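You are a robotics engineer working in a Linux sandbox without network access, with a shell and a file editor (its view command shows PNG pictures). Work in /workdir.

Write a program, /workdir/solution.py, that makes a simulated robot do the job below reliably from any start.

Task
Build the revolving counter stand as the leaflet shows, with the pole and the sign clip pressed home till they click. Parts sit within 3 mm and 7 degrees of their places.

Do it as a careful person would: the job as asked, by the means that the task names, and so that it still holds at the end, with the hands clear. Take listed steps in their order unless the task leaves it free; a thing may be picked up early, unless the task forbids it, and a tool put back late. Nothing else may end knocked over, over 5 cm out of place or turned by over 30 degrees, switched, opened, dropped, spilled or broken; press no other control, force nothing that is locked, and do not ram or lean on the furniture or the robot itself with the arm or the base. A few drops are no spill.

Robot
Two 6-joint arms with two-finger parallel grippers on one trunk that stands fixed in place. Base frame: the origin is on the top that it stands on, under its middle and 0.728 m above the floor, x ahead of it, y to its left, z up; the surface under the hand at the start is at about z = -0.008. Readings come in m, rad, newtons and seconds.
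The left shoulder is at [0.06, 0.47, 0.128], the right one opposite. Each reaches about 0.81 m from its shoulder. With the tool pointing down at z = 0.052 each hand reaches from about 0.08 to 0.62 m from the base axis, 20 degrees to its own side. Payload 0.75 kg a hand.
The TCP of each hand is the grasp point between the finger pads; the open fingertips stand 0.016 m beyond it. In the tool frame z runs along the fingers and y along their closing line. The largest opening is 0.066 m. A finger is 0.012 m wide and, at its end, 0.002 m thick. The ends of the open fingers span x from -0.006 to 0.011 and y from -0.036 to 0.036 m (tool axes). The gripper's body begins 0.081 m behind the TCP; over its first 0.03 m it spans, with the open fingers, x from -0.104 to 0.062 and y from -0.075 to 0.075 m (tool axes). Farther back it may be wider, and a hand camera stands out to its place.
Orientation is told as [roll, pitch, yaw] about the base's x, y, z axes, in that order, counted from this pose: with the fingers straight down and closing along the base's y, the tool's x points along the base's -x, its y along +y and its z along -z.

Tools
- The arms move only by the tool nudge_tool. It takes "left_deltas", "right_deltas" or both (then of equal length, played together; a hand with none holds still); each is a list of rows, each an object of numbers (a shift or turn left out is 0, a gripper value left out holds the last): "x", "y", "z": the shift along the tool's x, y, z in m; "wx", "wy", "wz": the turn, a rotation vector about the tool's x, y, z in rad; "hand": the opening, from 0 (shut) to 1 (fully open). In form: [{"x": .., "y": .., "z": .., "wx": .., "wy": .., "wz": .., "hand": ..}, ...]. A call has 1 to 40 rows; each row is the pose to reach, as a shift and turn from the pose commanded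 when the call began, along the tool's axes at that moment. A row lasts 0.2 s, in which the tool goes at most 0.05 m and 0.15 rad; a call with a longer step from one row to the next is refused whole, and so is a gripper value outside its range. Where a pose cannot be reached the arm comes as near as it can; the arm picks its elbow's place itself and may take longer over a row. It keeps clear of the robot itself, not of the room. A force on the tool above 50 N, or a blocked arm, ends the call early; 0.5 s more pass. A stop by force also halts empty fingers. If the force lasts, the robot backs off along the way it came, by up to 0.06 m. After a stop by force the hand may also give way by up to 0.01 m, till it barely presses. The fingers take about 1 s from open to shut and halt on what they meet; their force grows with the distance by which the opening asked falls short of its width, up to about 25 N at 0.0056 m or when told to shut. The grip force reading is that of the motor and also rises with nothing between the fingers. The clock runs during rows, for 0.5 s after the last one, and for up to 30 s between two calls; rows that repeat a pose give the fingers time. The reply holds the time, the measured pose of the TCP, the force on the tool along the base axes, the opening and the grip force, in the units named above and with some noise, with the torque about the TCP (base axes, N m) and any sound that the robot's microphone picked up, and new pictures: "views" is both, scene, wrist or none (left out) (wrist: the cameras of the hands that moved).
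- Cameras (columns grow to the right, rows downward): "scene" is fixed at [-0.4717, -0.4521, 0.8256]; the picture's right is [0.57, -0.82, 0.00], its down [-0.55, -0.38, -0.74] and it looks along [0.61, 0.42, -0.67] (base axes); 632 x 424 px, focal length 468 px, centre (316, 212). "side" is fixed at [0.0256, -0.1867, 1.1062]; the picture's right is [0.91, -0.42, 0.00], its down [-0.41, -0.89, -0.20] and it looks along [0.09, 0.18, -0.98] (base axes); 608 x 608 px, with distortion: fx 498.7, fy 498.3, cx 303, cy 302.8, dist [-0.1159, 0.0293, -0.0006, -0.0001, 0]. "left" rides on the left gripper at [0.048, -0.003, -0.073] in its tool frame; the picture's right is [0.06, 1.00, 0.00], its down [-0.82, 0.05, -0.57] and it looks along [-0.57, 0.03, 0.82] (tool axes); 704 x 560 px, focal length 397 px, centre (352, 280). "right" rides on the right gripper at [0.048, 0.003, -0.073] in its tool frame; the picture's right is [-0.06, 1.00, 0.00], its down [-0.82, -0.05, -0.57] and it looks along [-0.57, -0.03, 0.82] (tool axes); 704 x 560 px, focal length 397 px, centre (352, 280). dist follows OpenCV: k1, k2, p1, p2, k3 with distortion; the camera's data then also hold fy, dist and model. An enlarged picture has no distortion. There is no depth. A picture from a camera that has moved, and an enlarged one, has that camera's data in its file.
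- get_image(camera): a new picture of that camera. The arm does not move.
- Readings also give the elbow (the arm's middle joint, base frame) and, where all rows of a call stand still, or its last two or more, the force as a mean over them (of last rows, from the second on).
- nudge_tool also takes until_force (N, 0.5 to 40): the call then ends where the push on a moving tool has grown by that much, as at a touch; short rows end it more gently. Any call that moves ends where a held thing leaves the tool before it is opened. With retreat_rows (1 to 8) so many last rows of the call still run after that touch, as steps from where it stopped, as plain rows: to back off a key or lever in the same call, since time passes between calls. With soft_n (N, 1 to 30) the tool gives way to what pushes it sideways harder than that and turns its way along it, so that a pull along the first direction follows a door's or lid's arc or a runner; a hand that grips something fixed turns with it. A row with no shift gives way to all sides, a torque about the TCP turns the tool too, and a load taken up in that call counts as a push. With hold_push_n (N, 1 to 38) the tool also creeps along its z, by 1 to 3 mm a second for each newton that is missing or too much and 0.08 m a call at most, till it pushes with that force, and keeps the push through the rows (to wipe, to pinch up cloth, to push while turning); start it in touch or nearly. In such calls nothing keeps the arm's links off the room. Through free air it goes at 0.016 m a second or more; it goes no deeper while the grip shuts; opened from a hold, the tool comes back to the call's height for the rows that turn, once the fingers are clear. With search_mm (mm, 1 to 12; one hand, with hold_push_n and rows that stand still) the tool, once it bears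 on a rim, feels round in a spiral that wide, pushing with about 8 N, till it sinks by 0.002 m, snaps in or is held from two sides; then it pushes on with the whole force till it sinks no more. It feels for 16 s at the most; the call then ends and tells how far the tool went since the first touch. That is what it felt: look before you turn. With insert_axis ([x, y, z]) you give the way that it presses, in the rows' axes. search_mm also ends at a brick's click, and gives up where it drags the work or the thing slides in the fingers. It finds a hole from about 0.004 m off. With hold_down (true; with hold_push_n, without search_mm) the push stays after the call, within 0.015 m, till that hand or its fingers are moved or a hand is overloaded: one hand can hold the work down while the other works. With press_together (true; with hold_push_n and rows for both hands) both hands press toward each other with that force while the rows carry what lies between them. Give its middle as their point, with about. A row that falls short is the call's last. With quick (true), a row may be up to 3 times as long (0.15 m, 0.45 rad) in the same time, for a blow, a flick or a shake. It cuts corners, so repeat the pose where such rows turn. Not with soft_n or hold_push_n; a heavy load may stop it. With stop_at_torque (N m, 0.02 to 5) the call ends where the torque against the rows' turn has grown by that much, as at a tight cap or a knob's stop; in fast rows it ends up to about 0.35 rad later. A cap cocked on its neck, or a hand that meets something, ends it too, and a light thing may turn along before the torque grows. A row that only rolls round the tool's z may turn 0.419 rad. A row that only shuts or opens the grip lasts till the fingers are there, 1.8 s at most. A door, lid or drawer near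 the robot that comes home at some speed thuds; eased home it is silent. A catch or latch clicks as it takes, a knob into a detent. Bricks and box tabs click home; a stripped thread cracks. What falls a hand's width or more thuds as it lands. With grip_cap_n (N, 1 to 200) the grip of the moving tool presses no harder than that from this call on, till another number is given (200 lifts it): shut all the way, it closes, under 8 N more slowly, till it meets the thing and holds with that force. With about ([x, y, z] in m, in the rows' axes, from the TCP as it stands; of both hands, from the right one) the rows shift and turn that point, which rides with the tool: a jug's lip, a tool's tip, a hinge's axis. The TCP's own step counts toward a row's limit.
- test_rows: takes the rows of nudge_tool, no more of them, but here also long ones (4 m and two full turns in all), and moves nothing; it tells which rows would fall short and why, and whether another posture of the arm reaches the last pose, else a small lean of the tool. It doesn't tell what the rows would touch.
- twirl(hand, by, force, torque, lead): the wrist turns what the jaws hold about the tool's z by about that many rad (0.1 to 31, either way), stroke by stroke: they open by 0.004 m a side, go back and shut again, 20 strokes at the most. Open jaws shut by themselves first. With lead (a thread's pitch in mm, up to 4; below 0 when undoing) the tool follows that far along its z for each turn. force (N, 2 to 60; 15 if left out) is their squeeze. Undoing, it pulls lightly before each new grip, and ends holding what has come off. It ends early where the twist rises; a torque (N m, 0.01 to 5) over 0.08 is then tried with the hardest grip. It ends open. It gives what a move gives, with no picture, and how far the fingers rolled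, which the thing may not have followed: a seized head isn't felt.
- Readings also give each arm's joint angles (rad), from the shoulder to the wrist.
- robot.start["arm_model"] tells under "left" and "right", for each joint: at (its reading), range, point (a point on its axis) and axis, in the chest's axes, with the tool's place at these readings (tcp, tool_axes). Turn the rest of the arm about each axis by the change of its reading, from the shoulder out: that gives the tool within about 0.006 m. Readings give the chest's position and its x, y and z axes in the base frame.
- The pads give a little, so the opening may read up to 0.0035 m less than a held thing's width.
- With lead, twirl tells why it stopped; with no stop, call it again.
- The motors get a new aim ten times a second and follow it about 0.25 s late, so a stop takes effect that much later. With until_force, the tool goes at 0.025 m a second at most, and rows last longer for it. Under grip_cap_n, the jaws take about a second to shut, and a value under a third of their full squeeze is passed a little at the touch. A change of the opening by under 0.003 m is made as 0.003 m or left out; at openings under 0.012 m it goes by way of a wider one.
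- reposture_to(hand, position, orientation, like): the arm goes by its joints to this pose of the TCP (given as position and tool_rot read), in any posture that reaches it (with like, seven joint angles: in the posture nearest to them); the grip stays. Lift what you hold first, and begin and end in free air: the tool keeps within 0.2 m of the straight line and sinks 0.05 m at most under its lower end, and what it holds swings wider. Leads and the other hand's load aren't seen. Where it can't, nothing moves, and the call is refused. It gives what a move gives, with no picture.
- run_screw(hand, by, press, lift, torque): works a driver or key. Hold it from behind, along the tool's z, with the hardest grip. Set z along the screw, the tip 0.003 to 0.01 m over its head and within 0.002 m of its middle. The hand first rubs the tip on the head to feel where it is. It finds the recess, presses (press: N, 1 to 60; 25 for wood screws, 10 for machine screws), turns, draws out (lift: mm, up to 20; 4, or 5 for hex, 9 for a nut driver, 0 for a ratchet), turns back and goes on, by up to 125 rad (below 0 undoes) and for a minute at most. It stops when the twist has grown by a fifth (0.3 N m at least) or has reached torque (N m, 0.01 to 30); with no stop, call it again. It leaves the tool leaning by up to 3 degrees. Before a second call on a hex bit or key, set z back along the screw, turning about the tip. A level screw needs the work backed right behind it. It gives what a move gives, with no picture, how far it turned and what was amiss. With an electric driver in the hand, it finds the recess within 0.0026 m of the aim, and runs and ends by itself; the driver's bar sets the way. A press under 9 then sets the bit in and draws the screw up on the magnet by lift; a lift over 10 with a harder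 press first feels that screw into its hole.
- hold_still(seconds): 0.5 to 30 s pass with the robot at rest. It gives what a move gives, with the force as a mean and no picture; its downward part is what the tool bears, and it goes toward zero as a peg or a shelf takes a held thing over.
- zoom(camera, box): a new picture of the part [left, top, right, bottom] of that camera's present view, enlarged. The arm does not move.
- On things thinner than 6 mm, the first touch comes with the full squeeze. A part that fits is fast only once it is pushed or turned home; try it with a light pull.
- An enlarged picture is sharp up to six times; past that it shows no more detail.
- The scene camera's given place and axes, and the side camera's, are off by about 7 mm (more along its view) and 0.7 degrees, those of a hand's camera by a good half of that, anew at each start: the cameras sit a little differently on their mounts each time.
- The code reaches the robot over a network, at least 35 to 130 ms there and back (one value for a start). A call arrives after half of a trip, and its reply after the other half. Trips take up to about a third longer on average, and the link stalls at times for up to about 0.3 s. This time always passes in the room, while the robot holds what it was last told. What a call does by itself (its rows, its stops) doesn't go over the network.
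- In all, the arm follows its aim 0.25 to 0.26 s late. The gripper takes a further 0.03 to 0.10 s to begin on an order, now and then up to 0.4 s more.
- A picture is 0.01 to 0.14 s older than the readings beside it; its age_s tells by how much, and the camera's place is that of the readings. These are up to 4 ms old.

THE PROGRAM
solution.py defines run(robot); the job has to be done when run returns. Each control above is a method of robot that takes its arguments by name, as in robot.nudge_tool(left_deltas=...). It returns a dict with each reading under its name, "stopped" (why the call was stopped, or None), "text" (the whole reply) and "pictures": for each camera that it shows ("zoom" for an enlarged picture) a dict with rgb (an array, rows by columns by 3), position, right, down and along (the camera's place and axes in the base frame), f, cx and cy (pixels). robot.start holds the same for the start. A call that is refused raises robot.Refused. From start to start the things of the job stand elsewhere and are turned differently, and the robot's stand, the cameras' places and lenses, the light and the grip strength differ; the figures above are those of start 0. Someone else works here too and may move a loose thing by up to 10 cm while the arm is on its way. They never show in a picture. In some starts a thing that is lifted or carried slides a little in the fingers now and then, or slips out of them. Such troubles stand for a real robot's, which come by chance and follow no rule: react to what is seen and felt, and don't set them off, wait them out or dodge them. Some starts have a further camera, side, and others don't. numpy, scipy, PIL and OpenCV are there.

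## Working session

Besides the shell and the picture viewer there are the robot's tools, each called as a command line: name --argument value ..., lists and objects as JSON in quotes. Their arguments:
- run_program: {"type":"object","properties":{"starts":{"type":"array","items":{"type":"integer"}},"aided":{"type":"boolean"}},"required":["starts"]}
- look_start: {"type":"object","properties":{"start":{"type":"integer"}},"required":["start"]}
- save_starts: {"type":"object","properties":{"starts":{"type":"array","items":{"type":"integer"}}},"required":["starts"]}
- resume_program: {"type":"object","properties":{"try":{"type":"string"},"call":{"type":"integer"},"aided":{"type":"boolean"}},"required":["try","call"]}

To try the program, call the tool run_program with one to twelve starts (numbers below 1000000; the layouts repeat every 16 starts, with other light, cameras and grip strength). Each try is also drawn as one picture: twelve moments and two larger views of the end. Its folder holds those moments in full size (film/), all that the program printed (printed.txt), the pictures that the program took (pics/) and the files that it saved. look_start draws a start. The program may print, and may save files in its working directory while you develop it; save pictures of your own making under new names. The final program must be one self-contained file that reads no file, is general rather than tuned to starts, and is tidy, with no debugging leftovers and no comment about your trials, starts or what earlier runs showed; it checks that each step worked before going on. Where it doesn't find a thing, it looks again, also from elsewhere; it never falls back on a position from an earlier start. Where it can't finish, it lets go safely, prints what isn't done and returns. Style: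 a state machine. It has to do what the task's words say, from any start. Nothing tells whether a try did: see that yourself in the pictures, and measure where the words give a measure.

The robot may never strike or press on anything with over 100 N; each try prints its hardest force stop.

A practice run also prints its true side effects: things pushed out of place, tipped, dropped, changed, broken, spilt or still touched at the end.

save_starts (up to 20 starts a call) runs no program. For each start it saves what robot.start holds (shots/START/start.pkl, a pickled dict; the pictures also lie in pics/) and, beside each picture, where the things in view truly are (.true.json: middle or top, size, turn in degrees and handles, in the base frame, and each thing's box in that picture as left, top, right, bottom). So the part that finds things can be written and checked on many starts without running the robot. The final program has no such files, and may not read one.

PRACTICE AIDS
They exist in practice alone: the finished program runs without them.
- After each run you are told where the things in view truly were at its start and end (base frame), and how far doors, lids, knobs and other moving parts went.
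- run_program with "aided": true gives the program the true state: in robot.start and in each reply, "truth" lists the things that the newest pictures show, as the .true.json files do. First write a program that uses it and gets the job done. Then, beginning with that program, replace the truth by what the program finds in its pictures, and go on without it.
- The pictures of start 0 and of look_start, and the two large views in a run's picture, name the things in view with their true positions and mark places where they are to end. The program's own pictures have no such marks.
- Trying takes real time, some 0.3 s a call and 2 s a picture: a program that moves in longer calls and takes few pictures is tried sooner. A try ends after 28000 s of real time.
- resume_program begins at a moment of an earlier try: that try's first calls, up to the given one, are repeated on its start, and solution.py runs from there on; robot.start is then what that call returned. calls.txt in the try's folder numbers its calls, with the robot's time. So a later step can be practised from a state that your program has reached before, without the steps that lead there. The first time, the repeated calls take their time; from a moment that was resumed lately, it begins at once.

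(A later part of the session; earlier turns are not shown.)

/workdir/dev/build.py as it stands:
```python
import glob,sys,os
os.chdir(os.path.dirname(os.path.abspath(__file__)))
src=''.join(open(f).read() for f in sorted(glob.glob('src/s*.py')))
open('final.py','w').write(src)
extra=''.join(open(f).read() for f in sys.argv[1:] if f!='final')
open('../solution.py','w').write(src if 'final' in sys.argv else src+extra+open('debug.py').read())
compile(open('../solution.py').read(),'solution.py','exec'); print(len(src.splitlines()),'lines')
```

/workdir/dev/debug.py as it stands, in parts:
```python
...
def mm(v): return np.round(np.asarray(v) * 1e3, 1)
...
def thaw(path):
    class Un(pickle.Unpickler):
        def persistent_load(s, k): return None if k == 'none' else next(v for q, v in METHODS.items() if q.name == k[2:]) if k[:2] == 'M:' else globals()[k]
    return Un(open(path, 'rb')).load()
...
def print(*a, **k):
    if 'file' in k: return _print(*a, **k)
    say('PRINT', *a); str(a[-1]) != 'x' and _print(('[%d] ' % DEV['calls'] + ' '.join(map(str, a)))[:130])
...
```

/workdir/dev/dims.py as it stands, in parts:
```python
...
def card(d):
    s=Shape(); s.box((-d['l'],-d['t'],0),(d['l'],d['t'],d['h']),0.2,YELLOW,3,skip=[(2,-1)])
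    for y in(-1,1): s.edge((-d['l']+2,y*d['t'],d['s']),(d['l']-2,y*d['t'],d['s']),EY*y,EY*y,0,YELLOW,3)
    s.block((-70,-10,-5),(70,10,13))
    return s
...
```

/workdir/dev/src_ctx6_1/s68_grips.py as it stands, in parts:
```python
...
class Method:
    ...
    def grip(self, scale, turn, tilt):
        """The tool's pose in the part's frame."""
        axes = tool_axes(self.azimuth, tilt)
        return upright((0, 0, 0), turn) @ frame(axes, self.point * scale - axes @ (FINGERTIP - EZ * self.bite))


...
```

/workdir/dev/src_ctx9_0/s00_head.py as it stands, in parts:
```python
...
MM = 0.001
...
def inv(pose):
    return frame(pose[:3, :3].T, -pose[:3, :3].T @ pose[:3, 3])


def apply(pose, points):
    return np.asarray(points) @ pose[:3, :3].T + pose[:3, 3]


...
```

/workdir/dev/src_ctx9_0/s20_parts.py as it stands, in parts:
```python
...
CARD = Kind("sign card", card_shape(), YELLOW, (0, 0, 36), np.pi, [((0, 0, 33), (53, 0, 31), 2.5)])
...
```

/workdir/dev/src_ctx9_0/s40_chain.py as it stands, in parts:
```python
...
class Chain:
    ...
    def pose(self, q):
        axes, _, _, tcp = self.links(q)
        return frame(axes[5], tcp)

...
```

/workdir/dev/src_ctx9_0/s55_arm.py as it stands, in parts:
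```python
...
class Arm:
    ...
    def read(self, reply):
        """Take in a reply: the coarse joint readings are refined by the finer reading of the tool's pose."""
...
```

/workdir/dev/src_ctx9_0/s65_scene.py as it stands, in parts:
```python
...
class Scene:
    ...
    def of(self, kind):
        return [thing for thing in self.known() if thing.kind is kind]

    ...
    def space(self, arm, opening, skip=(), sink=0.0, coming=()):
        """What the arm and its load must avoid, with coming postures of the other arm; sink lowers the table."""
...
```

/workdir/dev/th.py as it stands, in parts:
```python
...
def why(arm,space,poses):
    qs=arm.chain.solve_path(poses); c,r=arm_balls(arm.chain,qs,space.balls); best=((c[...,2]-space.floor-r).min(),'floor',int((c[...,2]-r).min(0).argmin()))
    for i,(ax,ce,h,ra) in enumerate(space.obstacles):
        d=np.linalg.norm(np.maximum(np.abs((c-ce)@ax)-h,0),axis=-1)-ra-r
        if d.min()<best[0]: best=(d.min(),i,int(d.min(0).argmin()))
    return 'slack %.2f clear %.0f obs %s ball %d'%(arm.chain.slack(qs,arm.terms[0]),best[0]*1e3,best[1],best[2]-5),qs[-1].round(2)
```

```bash
cd /workdir/dev; sed -n 331,600p src/s70_job.py
```

```text
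        self.views = [(arm, view) for views in (OVERVIEWS, FURTHER_VIEWS) for arm in arms if not arm.held
                      for view in views]
        return self.scan

    def choose(self):
        scene = self.scene
        if self.unchecked:
            return self.check
        if len(self.fitted) == len(STEPS) or self.setbacks >= PATIENCE:
            return self.finish
        if self.views:
            return self.scan
        if not scene.leaflet:
            scene.place_leaflet()
        if self.missing():
            return self.find
        if self.arm and self.arm.held:
            self.park(scene.other(self.arm))
            return self.carry
        kind = STEPS[len(self.fitted)]
        self.method, self.base = METHODS[kind], scene.of(METHODS[kind].base)[0]
        self.part = max((thing for thing in scene.of(kind) if thing not in self.fitted),
                        key=lambda each: (each.parent is self.base, each.pose[1, 3]))
        self.arm = scene.arms[kind in RIGHT_HANDED]
        return self.choose_hand

    def choose_hand(self):
        """Choose the grip, with the other hand if the usual one would find it hard."""
        scene, options = self.scene, []
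        for arm in (self.arm, scene.other(self.arm)):
            self.park(scene.other(arm))
            options.append((*self.choose_grip(arm, self.grips(arm), self.part.pose), arm))
            easy = options[0][0] < DETOUR
            if self.part.kind is HOOK and self.hooks() and self.part.parent is not self.base:
                if abs(self.hub_turn()) > (30 if easy else 10) * DEG:
                    return self.turn_hub
            if easy:
                break
        cost, grip, arm = cheapest(options)
        if cost == np.inf:
            raise Setback(f"the {self.part.kind.name} is out of reach")
        self.arm, self.grip = arm, grip
        self.park(scene.other(arm))
        return self.approach

    # the states: fitting one part

    def turn_hub(self):
        """Push a fitted hook round with the shut fingers, till a free pocket faces the arm."""
        scene, arm, hub = self.scene, self.arm, self.base
        space = scene.space(arm, 0.0, self.hooks())
        _, hook, tilt = cheapest([(self.awkwardness(arm, space, self.pushing(hook, tilt)) + 2 * tilt, hook, tilt)
                                  for hook, tilt in product(self.hooks(), np.array([20, 32, 42, 52]) * DEG)])
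        self.go(arm, self.pushing(hook, tilt)[0], 0.0)
        scene.look(arm.camera, [hub] + self.hooks())
        angle, path = self.hub_turn(), self.pushing(hook, tilt)
        arm.glide(path[1])
        for stretch in (path[2:-4], path[-4:]):
            arm.follow(arm.reach(stretch, arm.posture))
        hub.local = stepped(hub.local, np.r_[0, 0, 0, EZ * angle])
        hub.loosen(2)
        views = [(arm.camera, arm.camera.picture())]
        turns = [stepped(hub.local, np.r_[0, 0, 0, EZ * turn * DEG]) for turn in (20, -20, 40, -40)]
        if not (scene.sight(views, hub, elsewhere=turns) and scene.sight(views, hook)):
            raise Setback("the hub has not turned as it should")
        self.pushed = hook
        return self.straighten_hook if len(self.free_pockets()) == 1 else self.choose

    def straighten_hook(self):
        """Press lightly on the pushed hook's rod, so that it does not stay wedged askew in its pocket."""
        arm, start = self.arm, self.arm.pose
        spot = apply(self.pushed.pose, EX * (PUSH_RADIUS - POCKET) * MM * self.scale)
        spot[2] = apply(self.base.pose, EZ * (HUB_HEIGHT + 8) * MM * self.scale)[2]
        tool = shifted(start, spot - apply(start, FINGERTIP))
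        arm.glide(shifted(tool, EZ * 0.012))
        arm.glide(tool, 0.003, free=False)
        arm.glide(shifted(tool, EZ * 0.045))
        if not self.scene.look(arm.camera, [self.base, self.pushed]):
            raise Setback("the hub is not where it was")
        return self.choose

    def approach(self):
        self.tried.append(self.grip)
        self.go(self.arm, self.hovering(self.part.pose @ self.grip.pose), self.grip.opening)
        self.look_at_part()
        return self.grasp

    def grasp(self):
        arm, part = self.arm, self.part
        tool = part.pose @ self.grip.pose
        arm.glide(shifted(tool, tool[:3, :3] @ unit(self.method.hover) * 0.018))
        self.look_at_part()
        tool = part.pose @ self.grip.pose
        arm.glide(tool, 0.007)
        arm.settle(tool, FINGERTIP, ROUGH, 5)
        arm.fingers(0.0)
        if abs(arm.opening + 0.001 - self.grip.width) > min(0.003, 0.45 * self.grip.width):
            raise Setback(f"the fingers missed the {part.kind.name}")
        if part.parent is self.base:
            self.clear = self.mouth()[2] + 0.02
        else:
            self.clear, self.berth = self.tip()[2] + 0.05, None
            self.origin = Berth(part.parent, part.local, 4 * part.slack, part.slack)
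        self.hold()
        self.link.clicked = False
        return self.lift

    def lift(self):
        """Draw the part straight up till it is clear of what it stood in."""
        for _ in range(4):
            rise = self.clear - self.tip()[2]
            if rise < 0.008:
                return self.choose
            self.arm.glide(shifted(self.arm.pose, EZ * rise), 0.008)
            self.mind_part()
        raise Setback(f"the {self.part.kind.name} does not come free")

    def carry(self):
        arm = self.arm
        cost, berth = self.choose_seat(arm, self.part.local, self.grip.opening)
        if cost > self.detour():
            return self.change_grip
        if cost == np.inf:
            raise Setback(f"the place of the {self.part.kind.name} is out of reach")
        self.berth, self.offset = berth, np.zeros(3)
        self.go(arm, self.aim(self.travel() + 0.028)[0])
        self.clear = self.mouth()[2] + 0.025
        self.mind_part()
        self.stand_by()
        self.watch()
        arm.glide(self.aim(self.travel() + 0.008)[0], 0.007)
        return self.enter

    def change_grip(self):
        cost, self.berth = self.choose_spot()
        if cost == np.inf:
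            raise Setback(f"there is no room to set the {self.part.kind.name} down")
        return self.set_down

    def set_down(self):
        self.offset, self.clear = np.zeros(3), self.place()[2, 3] + 0.05
        self.go(self.arm, self.aim(0.04)[0])
        self.sight_part([(self.arm.camera, self.arm.camera.picture())])
        for attempt in range(10):
            self.probe(attempt, 0.035)
            self.descend(-0.012)
            if self.height() < 0.007:
                break
        return self.release

    def enter(self):
        """Put the part's tip into the mouth; where it meets the rim, look again and try a little aside."""
        arm, mouth = self.arm, self.travel()
        self.link.clicked = False
        for attempt in range(10):
            self.watch()
            self.probe(attempt, mouth + 0.003)
            if self.descend(mouth - min(0.01, 0.5 * mouth)):
                return self.lower
            arm.nudge(*self.aim(mouth + 0.005))
        raise Setback(f"the {self.part.kind.name} does not go in")

    def lower(self):
        while self.height() > 0.025:
            before = self.height()
            self.arm.glide(self.aim(before - 0.014)[0], 0.005, free=False)
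            if before - self.height() < 0.007:
                break
        self.descend(-0.003 if self.method.clicks else 0.0012)
        if self.link.clicked and self.method.clicks:
            return self.release
        self.mind_part()
        if self.height() > (0.01 if self.method.clicks else 0.004):
            raise Setback(f"the {self.part.kind.name} is stuck on its way")
        return self.press if self.method.clicks else self.release

    def press(self):
        """Press ever harder till the part clicks."""
        for push in (8, 14, 20, 26, 32, 38, 44, 50):
            try:
                self.arm.nudge(*self.aim(self.height() - 0.002), push=push, free=False)
            except Setback as stop:
                print("While pressing,", stop)
            if self.link.clicked:
                return self.release
        raise Setback(f"the {self.part.kind.name} does not click")

    def release(self):
        arm, part = self.arm, self.part
        arm.send([arm.motors + arm.lag(arm.motors, np.zeros(6))])
        arm.fingers(self.grip.opening)
        part.attach(*self.berth)
        arm.held, self.unchecked = None, part.parent is self.base
        for node in part.lineage()[1:]:
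            node.loosen(0.5)
        arm.glide(self.hovering(arm.pose))
        return self.choose

    def check(self):
        """See that the part sits in its place; a part that is not is gripped anew by the states that follow."""
        scene, part, name = self.scene, self.part, self.part.kind.name
        seat = self.berth.local
        higher = [shifted(seat, EZ * height) for height in np.arange(0.004, self.travel() + 0.003, 0.004)]
        views, self.unchecked = self.close_ups(), False
        self.sight_stand(views)
        seen = scene.sight(views, part, elsewhere=higher)
        if not (self.method.clicks and self.link.clicked):
            part.lost = not seen
            if not seen:
                raise Setback(f"the {name} is not seen in its place")
            if self.method.clicks:
                raise Setback(f"the {name} has not clicked")
            if np.abs(gap(part.local, seat)[:3]).max() > 0.0017 + 0.0003 * self.setbacks:
                raise Setback(f"the {name} does not sit right")
        self.fitted.append(part)
        self.tried, self.setbacks, self.searches = [], 0, 0
        return self.choose

    # the states: setbacks and the end

    def recover(self):
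        """Find out what has become of the part, and get the hand clear."""
        scene, arm, part = self.scene, self.arm, self.part
        if not self.grip or self.views:
            return self.choose if self.views or scene.paper else self.rise
        if arm.held:
            if self.method.clicks and self.link.clicked:
                return self.release
            arm.fingers(0.0)
            if self.holding():
                part.loosen(2)
                self.clear = max(self.clear, self.tip()[2] + 0.01)
                return self.put_back if self.setbacks == PATIENCE // 2 else self.lift
            if self.berth and np.linalg.norm((self.tip() - self.mouth())[:2]) < 0.012:
                return self.release
            where, arm.held = part.pose[:3, 3], None
            part.attach(*self.origin)
            part.lost = np.linalg.norm((part.pose[:3, 3] - where)[:2]) > 0.03
        if scene.space(arm, arm.opening).clearance(arm.posture) < 0.012 or arm.pose[2, 3] < 0.05:
            arm.fingers(max(arm.opening, self.grip.opening))
            arm.glide(self.hovering(arm.pose))
        return self.choose

    def put_back(self):
        """Take the held part back to where it came from."""
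        self.arm.glide(shifted(self.arm.pose, EZ * max(self.clear - self.tip()[2], 0)))
        self.park(self.scene.other(self.arm))
        self.berth = self.origin
        return self.set_down

    def give_up(self):
        self.setbacks = max(self.setbacks, PATIENCE)
        return self.put_back if self.arm and self.arm.held else self.finish

    def finish(self):
        for arm in self.scene.arms:
            self.park(arm)


def run(robot):
    Job(robot).run()
```

```bash
cd /workdir/dev; cat > cardtilt.py <<'E'
import pickle,sys,glob,numpy as np
for d in sorted(sum((glob.glob(f'/workdir/runs/{a}*') for a in sys.argv[1:]),[])):
    try: start,log,_=pickle.load(open(d+'/rec.pkl','rb'))
    except Exception as e: print(d,e); continue
    last=None
    for i,(n,k,r) in enumerate([(0,0,start)]+log):
        for e in r.get('truth') or []:
            if e['name']=='sign card':
                cur=(np.round(np.array(e['centre'])*1e3,0).tolist(), {q:e[q] for q in e if q not in('name','centre','box','size','handles')})
                if last is None or np.linalg.norm(np.subtract(cur[0],last[0]))>1.5: print(d[-11:],i,cur, np.round(r.get('right_position',[0]),3), np.round(r.get('left_position',[0]),3)); last=cur
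        if last and last[0][2]>120: break
E
python3 cardtilt.py 026_start75 028_start91 | cut -c1-330
```

```text
026_start75 0 ([247.0, -258.0, 41.0], {'yaw': -86.0, 'tilt': 3, 'foot_top_z': [0.005, 0.076]}) [ 0.277 -0.087  0.285] [0.32  0.154 0.291]
026_start75 299 ([247.0, -254.0, 46.0], {'yaw': -86.0, 'tilt': 6, 'foot_top_z': [0.005, 0.086]}) [ 0.198 -0.124  0.041] [0.185 0.306 0.341]
026_start75 306 ([246.0, -258.0, 40.0], {'yaw': -86.0, 'tilt': 7, 'foot_top_z': [0.005, 0.076]}) [ 0.197 -0.124  0.088] [0.185 0.306 0.341]
026_start75 338 ([244.0, -258.0, 89.0], {'yaw': -86.0, 'tilt': 6, 'foot_top_z': [0.054, 0.125]}) [ 0.247 -0.296  0.105] [0.184 0.307 0.341]
026_start75 340 ([182.0, 41.0, 370.0], {'yaw': -113.0, 'tilt': 1, 'foot_top_z': [0.334, 0.406]}) [ 0.174 -0.002  0.376] [0.184 0.307 0.341]
028_start91 0 ([247.0, -258.0, 41.0], {'yaw': -86.0, 'tilt': 3, 'foot_top_z': [0.005, 0.076]}) [ 0.335 -0.114  0.261] [0.315 0.163 0.262]
028_start91 318 ([250.0, -257.0, 41.0], {'yaw': -86.0, 'tilt': 3, 'foot_top_z': [0.005, 0.076]}) [ 0.197 -0.126  0.036] [0.183 0.308 0.341]
028_start91 319 ([252.0, -257.0, 40.0], {'yaw': -86.0, 'tilt': 7, 'foot_top_z': [0.005, 0.076]}) [ 0.198 -0.126  0.035] [0.183 0.308 0.341]
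028_start91 374 ([249.0, -261.0, 54.0], {'yaw': -89.0, 'tilt': 5, 'foot_top_z': [0.019, 0.09]}) [ 0.255 -0.3    0.103] [0.186 0.309 0.341]
028_start91 376 ([189.0, 38.0, 337.0], {'yaw': -113.0, 'tilt': 1, 'foot_top_z': [0.301, 0.372]}) [ 0.18  -0.004  0.375] [0.186 0.309 0.341]
```

```bash
cd /workdir/dev; cat src/s60_plan.py src/s40_chain.py; cat th.py; ls ../runs/028_start91/job*; bash lg.sh 028_start91 305 325
```

```text
# ---------------------------------------------------------------- keeping clear

def lump(pose, centre, half, radius):
    """A rounded box as an obstacle."""
    return pose[:3, :3], apply(pose, centre), np.array(half, float), radius


def bar(a, b, radius):
    a, b = np.array(a, float), np.array(b, float)
    return lump(frame(turn_onto(EZ, b - a), (a + b) / 2), (0, 0, 0), EZ * np.linalg.norm(b - a) / 2, radius)


def hand_balls(opening):
    """Balls (x, y, z, radius) that enclose the gripper in the tool's frame."""
    balls = [(0, 0, -200, 42), (0, 0, -165, 38), (0, 0, -130, 38), (-78, 0, -108, 33), (-42, 0, -115, 33),
             (51, 0, -80, 14), (32, 0, -100, 24), (0, 50, -100, 28), (0, -50, -100, 28)]
    for back, radius in ((76, 24), (50, 17), (30, 12), (15, 8), (4, 5)):
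        balls += [(3.4 - 0.07 * back, side * (opening / MM / 2 + 1 + 0.26 * back), 16 - back, radius)
                  for side in (-1, 1)]
    return np.array(balls) * MM


def load_balls(kind, local, scale):
    """Balls that enclose a held thing, in the tool's frame."""
    balls = []
    for centre, half, radius in kind.bulk:
        spans = [np.linspace(-h, h, 1 + int(np.ceil(2 * h / 0.024))) if h > 0.004 else [0] for h in half]
        points = centre + np.stack(np.meshgrid(*spans), -1).reshape(-1, 3)
        balls.append(np.c_[apply(local, points * scale), np.full(len(points), radius + 0.002)])
    return np.vstack(balls)


def arm_balls(chain, postures, balls):
    """The centres of the balls of the arm's links and of the given ones on the tool, and all their radii."""
    axes, elbow, wrist, tcp = chain.links(postures)
    links = [elbow + (wrist - elbow) * share for share in (0, 0.2, 0.4, 0.6, 0.8)]
    centres = np.concatenate([np.stack(links, -2), tcp[..., None, :] + balls[:, :3] @ np.swapaxes(axes[5], -1, -2)], -2)
    return centres, np.r_[0.05, 0.04, 0.035, 0.04, 0.04, balls[:, 3]]


class Space:
    """The room as one arm has to keep clear of it, with given balls on its tool."""

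    def __init__(self, chain, balls, obstacles, floor):
        self.chain, self.balls, self.obstacles, self.floor = chain, balls, obstacles, floor

    def clearance(self, postures):
        centres, radii = arm_balls(self.chain, np.asarray(postures), self.balls)
        least = centres[..., 2] - self.floor
        for axes, centre, half, radius in self.obstacles:
            beyond = np.maximum(np.abs((centres - centre) @ axes) - half, 0)
            least = np.minimum(least, np.sqrt(np.einsum("...i,...i", beyond, beyond)) - radius)
        return (least - radii).min(-1)

    def route(self, start, goal, random, margin=0.025):
        """Postures to pass on a clear way to the goal: the shortest of many tried, with up to two corners."""
        ends = np.clip(self.clearance([start, goal]) - 0.003, None, margin)
        weights = np.array([0.4, 0.4, 0.35, 0.1, 0.15, 0.05])

        def shortfall(routes, samples):
            shares = np.linspace(0, 1, samples)[:, None]
            postures = routes[:, :-1, None] * (1 - shares) + routes[:, 1:, None] * shares
            needed = np.minimum(ends[0] + 0.25 * np.linalg.norm((postures - start) * weights, axis=-1),
                                ends[1] + 0.25 * np.linalg.norm((postures - goal) * weights, axis=-1))
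            return (np.minimum(needed, margin) - self.clearance(postures)).max((1, 2))

        for shares, width in (([], 0), ([0.5], 0.2), ([0.25, 0.75], 0.2), ([0.15, 0.85], 0.35), ([0.1, 0.9], 0.6)):
            count = 400 if shares else 1
            corners = (start + np.outer(shares, goal - start)
                       + random.standard_normal((count, len(shares), 6)) * width * [0.8, 1, 1, 0.5, 0.8, 0.5])
            corners = np.clip(corners, np.maximum(self.chain.low + 0.08, [-9, -9, 0.6, -9, -9, -9]),
                              self.chain.high - 0.08)
            routes = np.concatenate([np.tile(start, (count, 1, 1)), corners, np.tile(goal, (count, 1, 1))], 1)
            routes = routes[np.argsort(np.linalg.norm(np.diff(routes, axis=1) * weights, axis=2).sum(1))]
            for batch in np.array_split(routes, 1 + count // 50):
                for route in batch[shortfall(batch, 7) < 0]:
                    if shortfall(route[None], 60)[0] < 0:
                        return route[1:]
        raise Setback("no clear way was found")


# ---------------------------------------------------------------- kinematics

def spin(axis, angles):
    """Rotations about the y (1) or z (2) axis, for any array of angles."""
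    i, j = (axis + 1) % 3, (axis + 2) % 3
    result = np.zeros(np.shape(angles) + (3, 3))
    result[..., axis, axis] = 1
    result[..., i, i] = result[..., j, j] = np.cos(angles)
    result[..., j, i] = np.sin(angles)
    result[..., i, j] = -result[..., j, i]
    return result


class Chain:
    """An arm with a turning base, shoulder, elbow and three-axis wrist; stretched straight up at zero angles."""

    AXES = (2, 1, 1, 2, 1, 2)

    def __init__(self, start, side):
        model = start["arm_model"][side]
        self.slots = [k for k, axis in enumerate(model["axis"]) if np.any(axis)]
        axis, point, at, limits = (np.array(model[key])[self.slots] for key in ("axis", "point", "at", "range"))
        forearm, hand = point[4] - point[2], np.array(model["tcp"]) - point[4]
        self.signs = np.sign([axis[0] @ EZ, 1, 1, axis[3] @ forearm, 1, axis[5] @ hand])
        self.low, self.high = np.sort(limits * self.signs[:, None], 1).T
        self.shoulder = point[1] + np.round(start["chest position"], 3)
        self.upper = (spin(2, self.signs[0] * at[0]) @ spin(1, at[1])).T @ (point[2] - point[1]) * [1, 0, 1]
        self.forearm, self.hand = np.linalg.norm(forearm), np.linalg.norm(hand)

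    def links(self, q):
        """The axes of the six links, and the elbow, the wrist and the TCP; q may be an array of postures."""
        axes = [spin(2, q[..., 0])]
        for k in range(1, 6):
            axes.append(axes[-1] @ spin(self.AXES[k], q[..., k]))
        elbow = self.shoulder + axes[1] @ self.upper
        wrist = elbow + axes[2][..., 2] * self.forearm
        return axes, elbow, wrist, wrist + axes[5][..., 2] * self.hand

    def pose(self, q):
        axes, _, _, tcp = self.links(q)
        return frame(axes[5], tcp)

    def joints(self, q):
        """The direction of each joint's axis and a point on it."""
        axes, elbow, wrist, _ = self.links(q)
        return (np.array([a[:, k] for a, k in zip(axes, self.AXES)]),
                np.array([self.shoulder, self.shoulder, elbow, wrist, wrist, wrist]))

    def jacobian(self, q, point):
        axes, origins = self.joints(q)
        return np.vstack([np.cross(axes, point - origins).T, axes.T])

    def weight_torque(self, q):
        """Roughly the torque of the arm's own weight about each joint."""
        axes, origins = self.joints(q)
        shoulder, elbow, wrist = origins[1:4]
        centres = ((shoulder + elbow) / 2, (elbow + wrist) / 2, wrist + 0.35 * self.hand * axes[5])
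        torque = np.zeros(6)
        for centre, weight, joints in zip(centres, (8.0, 8.0, 11.0), (2, 3, 5)):
            torque[:joints] += np.sum(np.cross(centre - origins, -weight * EZ) * axes, 1)[:joints]
        return torque

    def solve(self, pose, near=None):
        """The elbow-up posture that comes nearest to a tool pose, its wrist bent like that of near."""
        wrist = pose[:3, 3] - pose[:3, 2] * self.hand - self.shoulder
        upper, offset = np.linalg.norm(self.upper), np.arctan2(self.upper[0], self.upper[2])
        cosine = (wrist @ wrist - upper ** 2 - self.forearm ** 2) / (2 * upper * self.forearm)
        bend = np.arccos(np.clip(cosine, -1, 0.97))
        lean = np.arctan2(np.hypot(*wrist[:2]), wrist[2]) - np.arctan2(self.forearm * np.sin(bend),
                                                                      upper + self.forearm * np.cos(bend))
        q = np.array([heading(wrist), lean - offset, bend + offset, 0, 0, 0])
        rest = (spin(2, q[0]) @ spin(1, q[1] + q[2])).T @ pose[:3, :3]
        q[3:] = heading(rest[:, 2]), np.arccos(np.clip(rest[2, 2], -1, 1)), np.arctan2(rest[2, 1], -rest[2, 0])
        flipped = np.r_[q[:3], wrap(q[3] + np.pi), -q[4], wrap(q[5] + np.pi)]
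        return min(q, flipped, key=lambda each: np.linalg.norm(each[3:] - (EY if near is None else near[3:])))

    def solve_path(self, poses, near=None):
        """Postures for tool poses in a row."""
        return np.array([near := self.solve(pose, near) for pose in poses])

    def slack(self, postures, offsets):
        """The least angle left to a joint's stop or a straight wrist, or the like of it to a stretched arm."""
        span = np.linalg.norm(self.links(postures)[2] - self.shoulder, axis=-1).max()
        spare = np.linalg.norm(self.upper) + self.forearm - span
        return min((postures - offsets - self.low).min(), (self.high - postures + offsets).min(),
                   np.abs(postures[:, 4]).min() - 0.15, (spare - 0.008) / 0.12)
import sys,os
src=open('/workdir/solution.py').read()
exec(compile(src,'solution.py','exec'))
DEV['out']=open('/dev/null','w')
print=_print
def why(arm,space,poses):
    qs=arm.chain.solve_path(poses); c,r=arm_balls(arm.chain,qs,space.balls); best=((c[...,2]-space.floor-r).min(),'floor',int((c[...,2]-r).min(0).argmin()))
    for i,(ax,ce,h,ra) in enumerate(space.obstacles):
        d=np.linalg.norm(np.maximum(np.abs((c-ce)@ax)-h,0),axis=-1)-ra-r
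        if d.min()<best[0]: best=(d.min(),i,int(d.min(0).argmin()))
    return 'slack %.2f clear %.0f obs %s ball %d'%(arm.chain.slack(qs,arm.terms[0]),best[0]*1e3,best[1],best[2]-5),qs[-1].round(2)
../runs/028_start91/job026.pkl
../runs/028_start91/job034.pkl
../runs/028_start91/job064.pkl
../runs/028_start91/job072.pkl
../runs/028_start91/job105.pkl
../runs/028_start91/job113.pkl
../runs/028_start91/job150.pkl
../runs/028_start91/job159.pkl
../runs/028_start91/job160.pkl
../runs/028_start91/job168.pkl
../runs/028_start91/job191.pkl
../runs/028_start91/job197.pkl
../runs/028_start91/job205.pkl
../runs/028_start91/job228.pkl
../runs/028_start91/job234.pkl
../runs/028_start91/job243.pkl
../runs/028_start91/job264.pkl
../runs/028_start91/job274.pkl
../runs/028_start91/job283.pkl
../runs/028_start91/job313.pkl
../runs/028_start91/job324.pkl
../runs/028_start91/job325.pkl
../runs/028_start91/job333.pkl
../runs/028_start91/job359.pkl
../runs/028_start91/job361.pkl
../runs/028_start91/job367.pkl
../runs/028_start91/job375.pkl
../runs/028_start91/job377.pkl
../runs/028_start91/job380.pkl
../runs/028_start91/job383.pkl
../runs/028_start91/job386.pkl
../runs/028_start91/job413.pkl
[305] nudge to [0. -0.1 -3.4] [0.5 -0.3 0.2] h 3.6 F [2. 8. 7.]
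[306] nudge 2.5 to [0.2 1. -0.3] [0.9 -0.2 0.] h 0.0 F [0. 4. 9.]
[307] v097 r hook 0.70 n 63 sur 1.5 moved [0.9 -0. -0.9] [0.1 2.5 0.] off [0.8 4.4 3.9]
[307] TRIAL hook 1 of 38 [0.64 0.7 0.69] max 0.71
[307] == release hook
[309] fingers 33.0 -> 33.1
[310] glide miss [-0.1 1.1 0.9] [0.4 0. -0.1] F [0.5 0.9 -8.7]
[310] == check hook
[312] v098 r hub 0.83 n 124 sur 1.2 moved [0.7 -0.1 0.3] [-0. -0.1 0.1] off [0.3 5.1 0.7]
[312] v099 l hub 0.92 n 115 sur 0.7 moved [-0.3 -0.4 0.5] [0.1 0.1 0.1] off [0.4 4.9 0.6]
[312] v098 r hook 0.76 n 63 sur 1.8 moved [0.5 -0.3 -0.4] [-0.2 -0.7 0.2] off [1.3 4.8 2.7]
[312] v099 l hook 0.81 n 96 sur 2.1 moved [-0.7 -0.1 0.1] [-1.7 2.1 1.6] off [1.4 4.7 1.5]
[312] == choose_hand sign clip
[313] == approach sign clip
[315] v100 r sign clip 0.69 n 202 sur 1.9 moved [0.6 -9.2 1.5] [2.6 0. 1.9] off [10.8 5.4 0.2]
[315] TRIAL sign clip 2 of 3 [0.29 0.7 0.69] max 0.70
[315] == grasp sign clip
[316] glide miss [1.2 0.1 2.1] [0.1 0.1 0.1] F [-2.8 -9.9 5.7]
[317] v101 r sign clip 0.81 n 165 sur 1.4 moved [3.7 7.3 -0.9] [-2. 0.5 -1.1] off [4.2 6.7 0.2]
[317] TRIAL sign clip 2 of 3 [0.33 0.81 0.81] max 0.81
[318] glide miss [0.3 0.9 1.2] [0.1 -0.2 0.2] F [-5.7 -8.9 5.4]
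[321] settle 3 from [0.3 0.9 1.2] to [-1. -0.1 -1.3] [-0.3 0.1 0.2]
[322] fingers 0.0 -> 10.6
[322] == lift sign clip
[322] PRINT FAULT ('slack', 'sign clip', 3)
[323] glide miss [-1. 1.5 0.9] [0.4 -0.1 0.] F [1. -0.4 -9.9]
[324] v102 r sign clip REJECTED 0.65 merit 0.35 n 43/105
[324] NOT SEEN sign clip 14 of 38 [0.07 0.08 0.09] max 0.65
[324] PRINT Setback: the sign clip is not seen in the hand
[324] == recover sign clip
[325] fingers 0.0 -> 0.0
[325] == choose_hand sign clip
[325] == approach sign clip
```

```bash
cd /workdir/dev; cat src/s65_scene.py
```

```text
# ---------------------------------------------------------------- the scene: looking, finding, obstacles

ORIGIN = np.eye(4)
MAST = [bar((0.005, 0, 0.05), (-0.22, 0, 0.8), 0.027), lump(ORIGIN, (0, 0, 0.06), (0.02, 0.02, 0.03), 0.018),
        lump(ORIGIN, (0, 0, 0.01), (0.025, 0.025, 0.012), 0.028), lump(ORIGIN, (0, 0, 0.04), (0.01, 0.01, 0), 0.04)]
ARM_BASE = (((-0.05, 0, -0.13), (0.16, 0.105, 0.004), 0.002), ((-0.04, 0, -0.105), (0.08, 0.04, 0.012), 0.028),
            ((0, 0, -0.104), (0.035, 0.035, 0.02), 0.072), ((0, 0, -0.02), (0, 0, 0), 0.048))
UNSEEN_HEIGHT = 0.285
LEAFLET_WIDTH, LEAFLET_LENGTH, LEAFLET_LEAN = 0.42, 0.297, 26 * DEG


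def rest(height, lean=0.0, wobble=(0.1, 0.1)):
    """A way to rest: the pose over the table, and by how many degrees it may lean about the two level axes."""
    return frame(rot(EY * lean * DEG), EZ * height * MM), wobble


RESTS = {FOOT: [rest(0)], BLOCK: [rest(0)], RING: [rest(0)], HUB: [rest(0)], CLIP: [rest(0)],
         HOOK: [rest(25, 3, (0.7, 1))], CARD: [rest(5, 0, (2.5, 0.2))]}
HOLDERS = {HOOK: ((-19, -24, -25), (19, 24, -0.5)), CARD: ((-64, -14, -5), (64, 14, 12))}


class Scene:
    """The arms, the cameras and the things, as far as they are known."""

    def __init__(self, link):
        self.belief = Belief()
        self.arms = [Arm(link, side, self.belief) for side in ("left", "right")]
        self.table = Node(self.belief, None, None, upright((0, 0, -0.005)), spread((0, 0, 6), 0))
        self.things, self.holders, self.leaflet, self.paper = [], {}, [], []
        for arm in self.arms:
            self.sight_fingers(arm, arm.camera.lens)

    def known(self):
        return [thing for thing in self.things if not any(node.lost for node in thing.lineage())]

    def of(self, kind):
        return [thing for thing in self.known() if thing.kind is kind]

    def other(self, arm):
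        return self.arms[arm is self.arms[0]]

    # obstacles

    def space(self, arm, opening, skip=(), sink=0.0, coming=()):
        """What the arm and its load must avoid, with coming postures of the other arm; sink lowers the table."""
        obstacles, scale = MAST + self.leaflet, self.belief.scale
        for each in self.arms:
            obstacles += [lump(upright(each.chain.shoulder), *part) for part in ARM_BASE]
        other = self.other(arm)
        for posture in (other.posture, *coming):
            (_, elbow, wrist, _), tool = other.chain.links(posture), other.chain.pose(posture)
            obstacles += [bar(other.chain.shoulder, elbow, 0.05), bar(elbow, wrist, 0.045),
                          lump(tool, (0, 0, -0.16), (0, 0, 0.04), 0.045),
                          lump(tool, (-0.021, 0, -0.105), (0.07, 0.06, 0.012), 0.016),
                          lump(tool, (0, 0, -0.036), (0.008, other.opening / 2 + 0.012, 0.04), 0.014)]
        for thing in self.things:
            if thing not in skip and thing.parent is not arm:
                obstacles += [lump(thing.pose, centre * scale, half * scale, radius)
                              for centre, half, radius in thing.kind.bulk]
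        for owner, pose in self.holders.items():
            if owner not in skip:
                low, high = np.array(HOLDERS[owner.kind]) * MM * scale
                obstacles.append(lump(pose, (low + high) / 2, (high - low) / 2, 0.0))
        balls = hand_balls(opening)
        if arm.held and arm.held not in skip:
            balls = np.vstack([balls, load_balls(arm.held.kind, arm.held.local, scale)])
        return Space(arm.chain, balls, obstacles, self.table.pose[2, 3] - sink if self.leaflet else UNSEEN_HEIGHT)

    def hands(self, camera):
        """The grippers as solids in the camera's frame."""
        return [solid for arm in self.arms
                for solid in moved_solids(finger_shape(arm.opening).screens, inv(camera.pose) @ arm.pose)]

    def screens(self, camera, pose, kind, thing=None):
        """The solids that may hide a thing at this pose in the camera's frame."""
        scale, back, solids = self.belief.scale, inv(camera.pose), self.hands(camera)
        spot = apply(pose, kind.mark * scale)
        for other in self.known():
            centre = apply(back @ other.pose, other.kind.mark * scale)
            nearest = spot * np.clip(centre @ spot / (spot @ spot), 0, 1)
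            if other is not thing and np.linalg.norm(centre - nearest) < 0.6 * (kind.size + other.kind.size):
                solids += [(normals, offsets + 0.7 * MM)
                           for normals, offsets in moved_solids(other.kind.shape.solids, back @ other.pose, scale)]
        holders = [(back @ place, *HOLDERS[owner.kind]) for owner, place in self.holders.items()]
        if thing is None and kind in HOLDERS and (camera.pose @ pose)[2, 2] > 0.9:
            holders.append((pose, *HOLDERS[kind]))
        for place, low, high in holders:
            holder = Shape()
            holder.block(low, high)
            solids += moved_solids(holder.solids, place, scale)
        return solids

    # looking at what is known

    def sight_fingers(self, arm, view):
        guess, slope = self.belief.expected(arm, arm.camera, 1.0)
        cov = slope @ self.belief.cov @ slope.T + spread(0.3, 0.1)
        fit = locate(view, finger_shape(arm.opening), guess, 1.0, cov)
        if fit.share > 0.6:
            self.belief.update(arm, arm.camera, fit)

    def absorb(self, camera, view, thing, least):
        """Fit a thing in one picture and learn from a fit that is good enough; returns its merit and if it was."""
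        belief = self.belief
        guess, slope = belief.expected(thing, camera, belief.scale)
        fit = locate(view, thing.kind.shape, guess, belief.scale, slope @ belief.cov @ slope.T + spread(0.3, 0.2),
                     self.screens(camera, guess, thing.kind, thing))
        if fit.count < 20:
            return None, False
        surprise = belief.surprise(thing, camera, fit)
        good = fit.share > least and surprise < 4.5
        if good:
            belief.update(thing, camera, fit)
        return fit.share - min(0.025 * max(surprise - 2, 0) ** 2, 0.3), good

    def sight(self, views, thing, stirs=(0, 1, 3), least=0.5, elsewhere=()):
        """Fit a thing in pictures of one moment, given with their cameras; tells whether it was seen.

        It is also tried as stirred by so many times its slack, and at other poses on its parent. These count only
        where they fit clearly better, taking all the pictures together.
        """
        belief, start, trials = self.belief, self.belief.save(), []
        for local, stir in [(None, stir) for stir in stirs] + [(local, 4) for local in elsewhere]:
            if local is not None and max(trial[0] for trial in trials) > 0.68:
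                break
            belief.restore(start)
            if local is None:
                for node in thing.lineage():
                    node.loosen(stir)
                for camera, _ in views if thing.parent not in self.arms else ():
                    camera.parent.loosen(1.5 * min(stir, 3))
            else:
                thing.local = local
                thing.loosen(stir)
            merits, goods = zip(*(self.absorb(camera, view, thing, least) for camera, view in views))
            shown = [merit for merit in merits if merit is not None]
            handicap = 0.025 * min(stir, 4) + 0.025 * (local is not None)
            trials.append(((sum(shown) + least * merits.count(None)) / len(views) - handicap,
                           any(goods) and max(shown) - handicap > least, belief.save()))
            if any(goods) and min(shown) > 0.78:
                break
        _, seen, state = max(trials, key=lambda trial: trial[0])
        belief.restore(state if seen else start)
        self.note_holders()
        return seen

    def note_holders(self):
        for owner in self.known():
            if owner.kind in HOLDERS and owner.parent is self.table and owner.local[2, 2] > 0.9:
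                self.holders[owner] = upright(owner.pose[:3, 3], heading(owner.pose[:3, 0]))

    def look(self, camera, things, **options):
        """Take one picture of the things; returns those that were seen in it."""
        views = [(camera, camera.picture())]
        return [thing for thing in things if self.sight(views, thing, **options)]

    # finding what is not known

    def patches(self, camera, view):
        """Maps of the picture: what lies open on the table near the hand, bare table, and the fit of each paint."""
        pixels = np.stack(np.meshgrid(*(np.arange(2, size, 4) for size in view.size)), -1)
        rays, eye = view.ray(pixels).reshape(-1, 3), camera.pose
        rays *= np.minimum((self.table.pose[2, 3] - eye[2, 3]) / np.minimum(rays @ eye[2, :3], -1e-6), 2)[:, None]
        spots = apply(eye, rays)
        clear = ~hidden(rays, np.zeros(3), self.hands(camera))
        near = clear & (spots[:, 0] > -0.14) & (np.linalg.norm(rays, axis=1) < 0.62)
        middle = clear & (np.abs(spots[:, 0] - 0.16) < 0.18) & (np.abs(spots[:, 1]) < 0.36)
        clear, near, middle = (cv2.resize(mask.reshape(pixels.shape[:2]).astype(np.uint8), tuple(view.size),
                                          interpolation=cv2.INTER_NEAREST) > 0 for mask in (clear, near, middle))
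        level = np.log(view.smooth + 8)
        hue = level[..., [0, 2]] - level[..., 1:2]
        green = middle & (hue.max(2) < 0.03) & (np.abs(hue.mean(2) + 0.22) < 0.16) & (level[..., 1] > 4.2)
        hue -= np.median(hue[green], 0) if green.any() else -0.2
        bare = (np.linalg.norm(hue, axis=2) < 0.07) & clear
        sums = cv2.GaussianBlur(np.dstack([level[::4, ::4, 1], np.ones(bare[::4, ::4].shape)]) * bare[::4, ::4, None],
                                (0, 0), 9)
        shine = level[..., 1] - cv2.resize((sums[..., 0] + 5e-4) / (sums[..., 1] + 1e-4), tuple(view.size))
        paints = colour_fit(view.smooth)
        grey = ramp(hue.mean(2), 0.04, 0.1) * ramp(-np.abs(hue - 0.18).max(2), -0.3, -0.22)
        paints[..., WHITE] = grey * ramp(shine + hue.mean(2), 0.1, 0.35)
        paints[..., DARK] = grey * ramp(-shine, 0.05, 0.45)
        paints[..., PLAIN] = grey * ramp(shine, -0.5, -0.2)
        paints[..., YELLOW] = ramp(-hue[..., 1], 0.3, 0.6) * ramp(hue[..., 0], 0.05, 0.15)
        return clear, near, bare, paints

    def guesses(self, eye, view, kind, pixels):
        """The poses, best first, in which the kind's edges fit a patch of its colour."""
        scale, ranked = self.belief.scale, []
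        ray = eye[:3, :3] @ view.ray(pixels.mean(0))
        shrink = maps = None
        for lie, wobble in RESTS[kind]:
            period = kind.period if abs(lie[2, 2]) > 0.9 else 2 * np.pi
            for yaw in np.arange(0, period + 1e-6, 12 * DEG if kind.size > 0.08 else 18 * DEG):
                pose = upright(self.table.pose[:3, 3], yaw) @ frame(lie[:3, :3], lie[:3, 3] * scale)
                mark = apply(pose, kind.mark * scale)
                depth = (mark[2] - eye[2, 3]) / min(ray[2], -1e-6)
                span = kind.size * scale / depth * view.focal
                if not 0.25 * span < np.ptp(pixels, axis=0).max() < 2.2 * span:
                    continue
                pose = shifted(pose, eye[:3, 3] + ray * depth - mark)
                trace = Trace(view, kind.shape, inv(eye) @ pose, scale)
                if len(trace.index) < 20:
                    continue
                if maps is None:
                    shrink = max(1.0, span / 36)
                    maps = edge_maps(view, shrink)
                shifts = np.stack(np.meshgrid(np.arange(-7, 8), np.arange(-7, 8)), -1).reshape(-1, 1, 2) * shrink
                chosen = np.unique(np.linspace(0, len(trace.index) - 1, 100).astype(int))
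                scores = overlay_score(trace, chosen, trace.pixels[chosen] + shifts, maps, shrink)
                moved = eye[:3, :3] @ view.ray(pixels.mean(0) + shifts[np.argmax(scores), 0])
                pose = shifted(pose, moved * depth * ray[2] / moved[2] - ray * depth)
                ranked.append((scores.max(), pose, wobble))
        return sorted(ranked, key=lambda entry: -entry[0])

    def overlap(self, view, kind, fit, patch, bare):
        """How much of a patch the fitted shape spans, times how little bare table shows where the shape should be."""
        outline = Trace(view, kind.shape, fit.pose, fit.scale).pixels
        hull = cv2.convexHull(outline.round().astype(np.int32))
        span = cv2.polylines(cv2.fillConvexPoly(np.zeros(patch.shape, np.uint8), hull, 1), [hull], True, 1, 5) > 0
        pixels = np.argwhere(span)[::1 + span.sum() // 2000, ::-1]
        inside = pixels[hidden(view.ray(pixels), np.zeros(3), moved_solids(kind.shape.solids, fit.pose, fit.scale))]
        return span[patch].mean() * (1 - bare[inside[:, 1], inside[:, 0]].sum() / (len(inside) + 1))

    def detect(self, camera, view, maps, kind):
        """Look for things of a kind that rest on the table; returns (fit, pose, wobble), best first."""
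        eye, found = camera.pose, []
        clear, near, bare, paints = maps
        brink = cv2.erode(np.uint8(clear), np.ones((5, 5), np.uint8), borderValue=0) == 0
        paint = paints[..., kind.paint]
        for strictness in (0.3, 0.7):
            _, labels, stats, _ = cv2.connectedComponentsWithStats(np.uint8((paint > strictness) & clear))
            for label in 1 + np.flatnonzero(stats[1:, 4] > 60):
                patch = labels == label
                if near[patch].mean() < 0.9 or brink[patch].mean() > 0.01:
                    continue
                if np.percentile(paint[patch], 80) < 0.7 or any(entry[1][patch].mean() > 0.5 for entry in found):
                    continue
                for score, pose, wobble in self.guesses(eye, view, kind, np.argwhere(patch)[:, ::-1])[:2]:
                    if score < 0.25 or self.crowded(pose, kind, self.known()):
                        continue
                    guess = inv(eye) @ pose
                    cov = turned_spread(spread(40 * kind.size, (*np.add(wobble, 0.7), 6)), guess[:3, :3])
                    cov[3:, 3:] += self.belief.doubt(self.table, camera)[3:, 3:]
                    cov[:3, :3] += np.outer(guess[:3, 3], guess[:3, 3]) * (self.belief.cov[0, 0] + 0.02 ** 2)
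                    fit = locate(view, kind.shape, guess, self.belief.scale, cov, self.screens(camera, guess, kind))
                    if fit.share > (0.8 if kind is HOOK else 0.7) and fit.count > 0.55 * fit.unhidden:
                        merit = fit.share * self.overlap(view, kind, fit, patch, bare)
                        if merit > 0.55:
                            found.append((merit, patch, fit, pose, wobble))
        return [entry[2:] for entry in sorted(found, key=lambda entry: -entry[0])]

    def resting(self, pose, kind, wobble):
        """The berth of a thing that rests on the table at about this pose."""
        turns = kind.period > 0 or abs(pose[2, 2]) < 0.9
        lift = 3 if kind is BLOCK else 1.5 if max(wobble) > 0.1 else 0.15
        axes = rot(EZ * heading(pose[:3, 0]))
        return Berth(self.table, inv(self.table.pose) @ pose,
                     turned_spread(spread((50, 50, lift), (*wobble, 10 * turns)), axes),
                     turned_spread(spread((2, 2, 0.1 * lift), (wobble[0] / 3, wobble[1] / 3, 3 * turns)), axes))

    @staticmethod
    def crowded(pose, kind, things):
        """Whether one of the things takes up the room that a kind would need at this pose."""
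        offsets = [apply(thing.pose, thing.kind.mark) - apply(pose, kind.mark) for thing in things]
        return any(np.linalg.norm(offset * [1, 1, 0.4]) < 0.028 for offset in offsets)

    def admit(self, camera, view, kind, fit, berth):
        """Take a find for a thing that was lost, or else for a new one. A block counts only with the pole in it."""
        thing = next((each for each in self.things if each.kind is kind and each.lost), None)
        if not thing:
            thing = Node(self.belief, kind, *berth)
            self.things.append(thing)
            if kind is BLOCK:
                self.things.append(Node(self.belief, POLE, thing, upright(EZ * 5 * MM),
                                        spread((1, 1, 3), (0.7, 0.7, 0)), spread(0.5, (1, 1, 0))))
        thing.attach(*berth)
        thing.lost = self.belief.surprise(thing, camera, fit) > (6 if kind is CARD else 4.5)
        if not thing.lost:
            self.belief.update(thing, camera, fit)
            thing.lost = not all(self.sight([(camera, view)], each) for each in self.things if each.parent is thing)
            self.note_holders()

    def take_stock(self, camera, counts):
        """Sight the things in a wide picture, and look on the table for what is missing of the counts per kind."""
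        view = camera.picture()
        for thing in sorted(self.things, key=lambda each: -each.kind.size):
            if thing.lost and self.crowded(thing.pose, thing.kind, self.of(thing.kind)):
                continue
            if thing.lost != (thing.parent is self.table) and np.linalg.norm(gap(thing.pose, camera.pose)[:3]) < 0.58:
                thing.lost &= not self.sight([(camera, view)], thing, (0.5,), 0.7 if thing.lost else 0.6)
        maps = self.patches(camera, view)
        for kind, count in counts.items():
            for fit, pose, wobble in self.detect(camera, view, maps, kind) if len(self.of(kind)) < count else []:
                if len(self.of(kind)) < count and not self.crowded(pose, kind, self.known()):
                    self.admit(camera, view, kind, fit, self.resting(pose, kind, wobble))
        if not self.leaflet:
            clear, _, bare, paints = maps
            self.paper.append((view, inv(camera.pose), clear * (paints[..., PLAIN] - bare)))

    def place_leaflet(self):
        """Find the leaning board of the leaflet: paper just inside its edges, bare table just outside."""
        along, up = np.linspace(-0.47, 0.47, 16), np.linspace(0.05, 0.6, 6)
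        rim = np.array([(u, 0, 0, 1) for u in along] + [(s / 2, v, -s, 0) for s in (-1, 1) for v in up])
        random = np.random.default_rng(3)
        tries = random.uniform([0.2, -0.55, -0.7, 1], [0.6, 0.2, 0.7, 1], (12000, 4))
        for band in (0.025, 0.018, 0.012, 0.008, 0.005):
            scores = np.zeros(len(tries))
            for side in (1, -1):
                across = rim[:, 0] * LEAFLET_WIDTH * tries[:, 3:] + side * band * rim[:, 2]
                rise = rim[:, 1] * LEAFLET_LENGTH + side * band * rim[:, 3]
                back = np.where(rise > 0, rise * np.sin(LEAFLET_LEAN), rise)
                cos, sin = np.cos(tries[:, 2:3]), np.sin(tries[:, 2:3])
                height = self.table.pose[2, 3] + np.maximum(rise, 0) * np.cos(LEAFLET_LEAN)
                points = np.stack(np.broadcast_arrays(tries[:, :1] + back * cos - across * sin,
                                                      tries[:, 1:2] + back * sin + across * cos, height), -1)
                for view, camera, paper in self.paper:
                    pixels = view.project(apply(camera, points))
                    columns, rows = np.moveaxis(np.clip(pixels, 0, view.size - 1).astype(int), -1, 0)
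                    scores += side * np.sum(paper[rows, columns] * view.holds(pixels), 1)
            best = tries[np.argsort(-scores)[:40]]
            tries = np.repeat(best, 60, 0) + random.standard_normal((2400, 4)) * band * [0.5, 1, 3, 2]
            tries[:, 3] = np.clip(tries[:, 3], 0.9, 1.1)
        x, y, yaw, size = best[:10].mean(0)
        board = upright((x, y, self.table.pose[2, 3]), yaw) @ frame(rot(EY * LEAFLET_LEAN))
        half = np.array([0.1, LEAFLET_WIDTH * size / 2 + 0.01, LEAFLET_LENGTH * size / 2 + 0.005])
        self.leaflet = [lump(board, half * [1, 0, 1], half, 0.004)]
```

```bash
cd /workdir/dev; cat > clr.py <<'E'
exec(open('th.py').read())
import glob
for d,jn,calls in (('028_start91',313,(317,318,319,320,321)),('026_start75',None,(297,298,299,300,301,302))):
    d='/workdir/runs/'+d
    start,log,_=pickle.load(open(d+'/rec.pkl','rb'))
    js=sorted(glob.glob(d+'/job*.pkl')); js=[j for j in js if int(j[-7:-4])<calls[0]]
    try: job=thaw(js[-1])
    except Exception as e: print(e); continue
    sc=job.scene; arm=sc.arms[1]; card=sc.of(CARD)[0]
    tool=job.part.pose@job.grip.pose
    print(d, 'tool',tool[:3,3].round(3),'z',tool[:3,2].round(2),'x',tool[:3,0].round(2),'card',card.pose[:3,3].round(3),card.pose[:3,0].round(2))
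    sp=sc.space(arm,job.grip.opening,[job.part],0.015); print(why(arm,sp,[tool]))
    for sx in (-55,-30,0,30,55):
        print('corner in tool',sx,mm(apply(inv(tool)@card.pose,np.array([sx,0,66])*MM*sc.belief.scale)))
    print(sc.belief.scale)
E
python3 clr.py; ls ../runs/028_start91/film; ls ../runs/028_start91 | head -5
```

```text
00_0s.png
01_25s.png
02_56s.png
03_83s.png
04_114s.png
05_149s.png
06_177s.png
07_226s.png
08_282s.png
09_352s.png
10_445s.png
11_536s.png
c007.png
c009.png
c011.png
c013.png
c015.pngTraceback (most recent call last):
  File "/workdir/dev/clr.py", line 1, in <module>
    exec(open('th.py').read())
    ~~~~^^^^^^^^^^^^^^^^^^^^^^
  File "<string>", line 3, in <module>
  File "solution.py", line 2134, in <module>
ValueError: invalid literal for int() with base 10: '/workdir/dev'
```

```bash
cd /workdir/dev; python3 build.py; python3 clr.py
```

```text
2122 lines
/workdir/runs/028_start91 tool [ 0.193 -0.114  0.043] z [ 0.22  0.79 -0.57] x [-0.15 -0.55 -0.82] card [ 0.255 -0.252  0.008] [-0.07  1.   -0.01]
('slack 0.34 clear 6 obs 35 ball 8', array([ 1.14,  0.07,  2.6 , -0.28, -0.49,  0.15]))
corner in tool -55 [  70.1 -110.2 -161.5]
corner in tool -30 [  55.9 -101.5 -141. ]
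corner in tool 0 [  39.   -91.  -116.3]
corner in tool 30 [ 22.  -80.5 -91.7]
corner in tool 55 [  7.9 -71.7 -71.2]
1.056457457679428
/workdir/runs/026_start75 tool [ 0.193 -0.113  0.043] z [ 0.23  0.79 -0.57] x [-0.16 -0.55 -0.82] card [ 0.249 -0.251  0.008] [-0.07  1.    0.  ]
('slack 0.34 clear 7 obs 35 ball 8', array([ 1.15,  0.07,  2.6 , -0.24, -0.49,  0.13]))
corner in tool -55 [  69.3 -112.4 -160.1]
corner in tool -30 [  55.  -103.3 -139.8]
corner in tool 0 [  37.8  -92.4 -115.3]
corner in tool 30 [ 20.7 -81.5 -90.9]
corner in tool 55 [  6.4 -72.4 -70.6]
1.058693125416184
```

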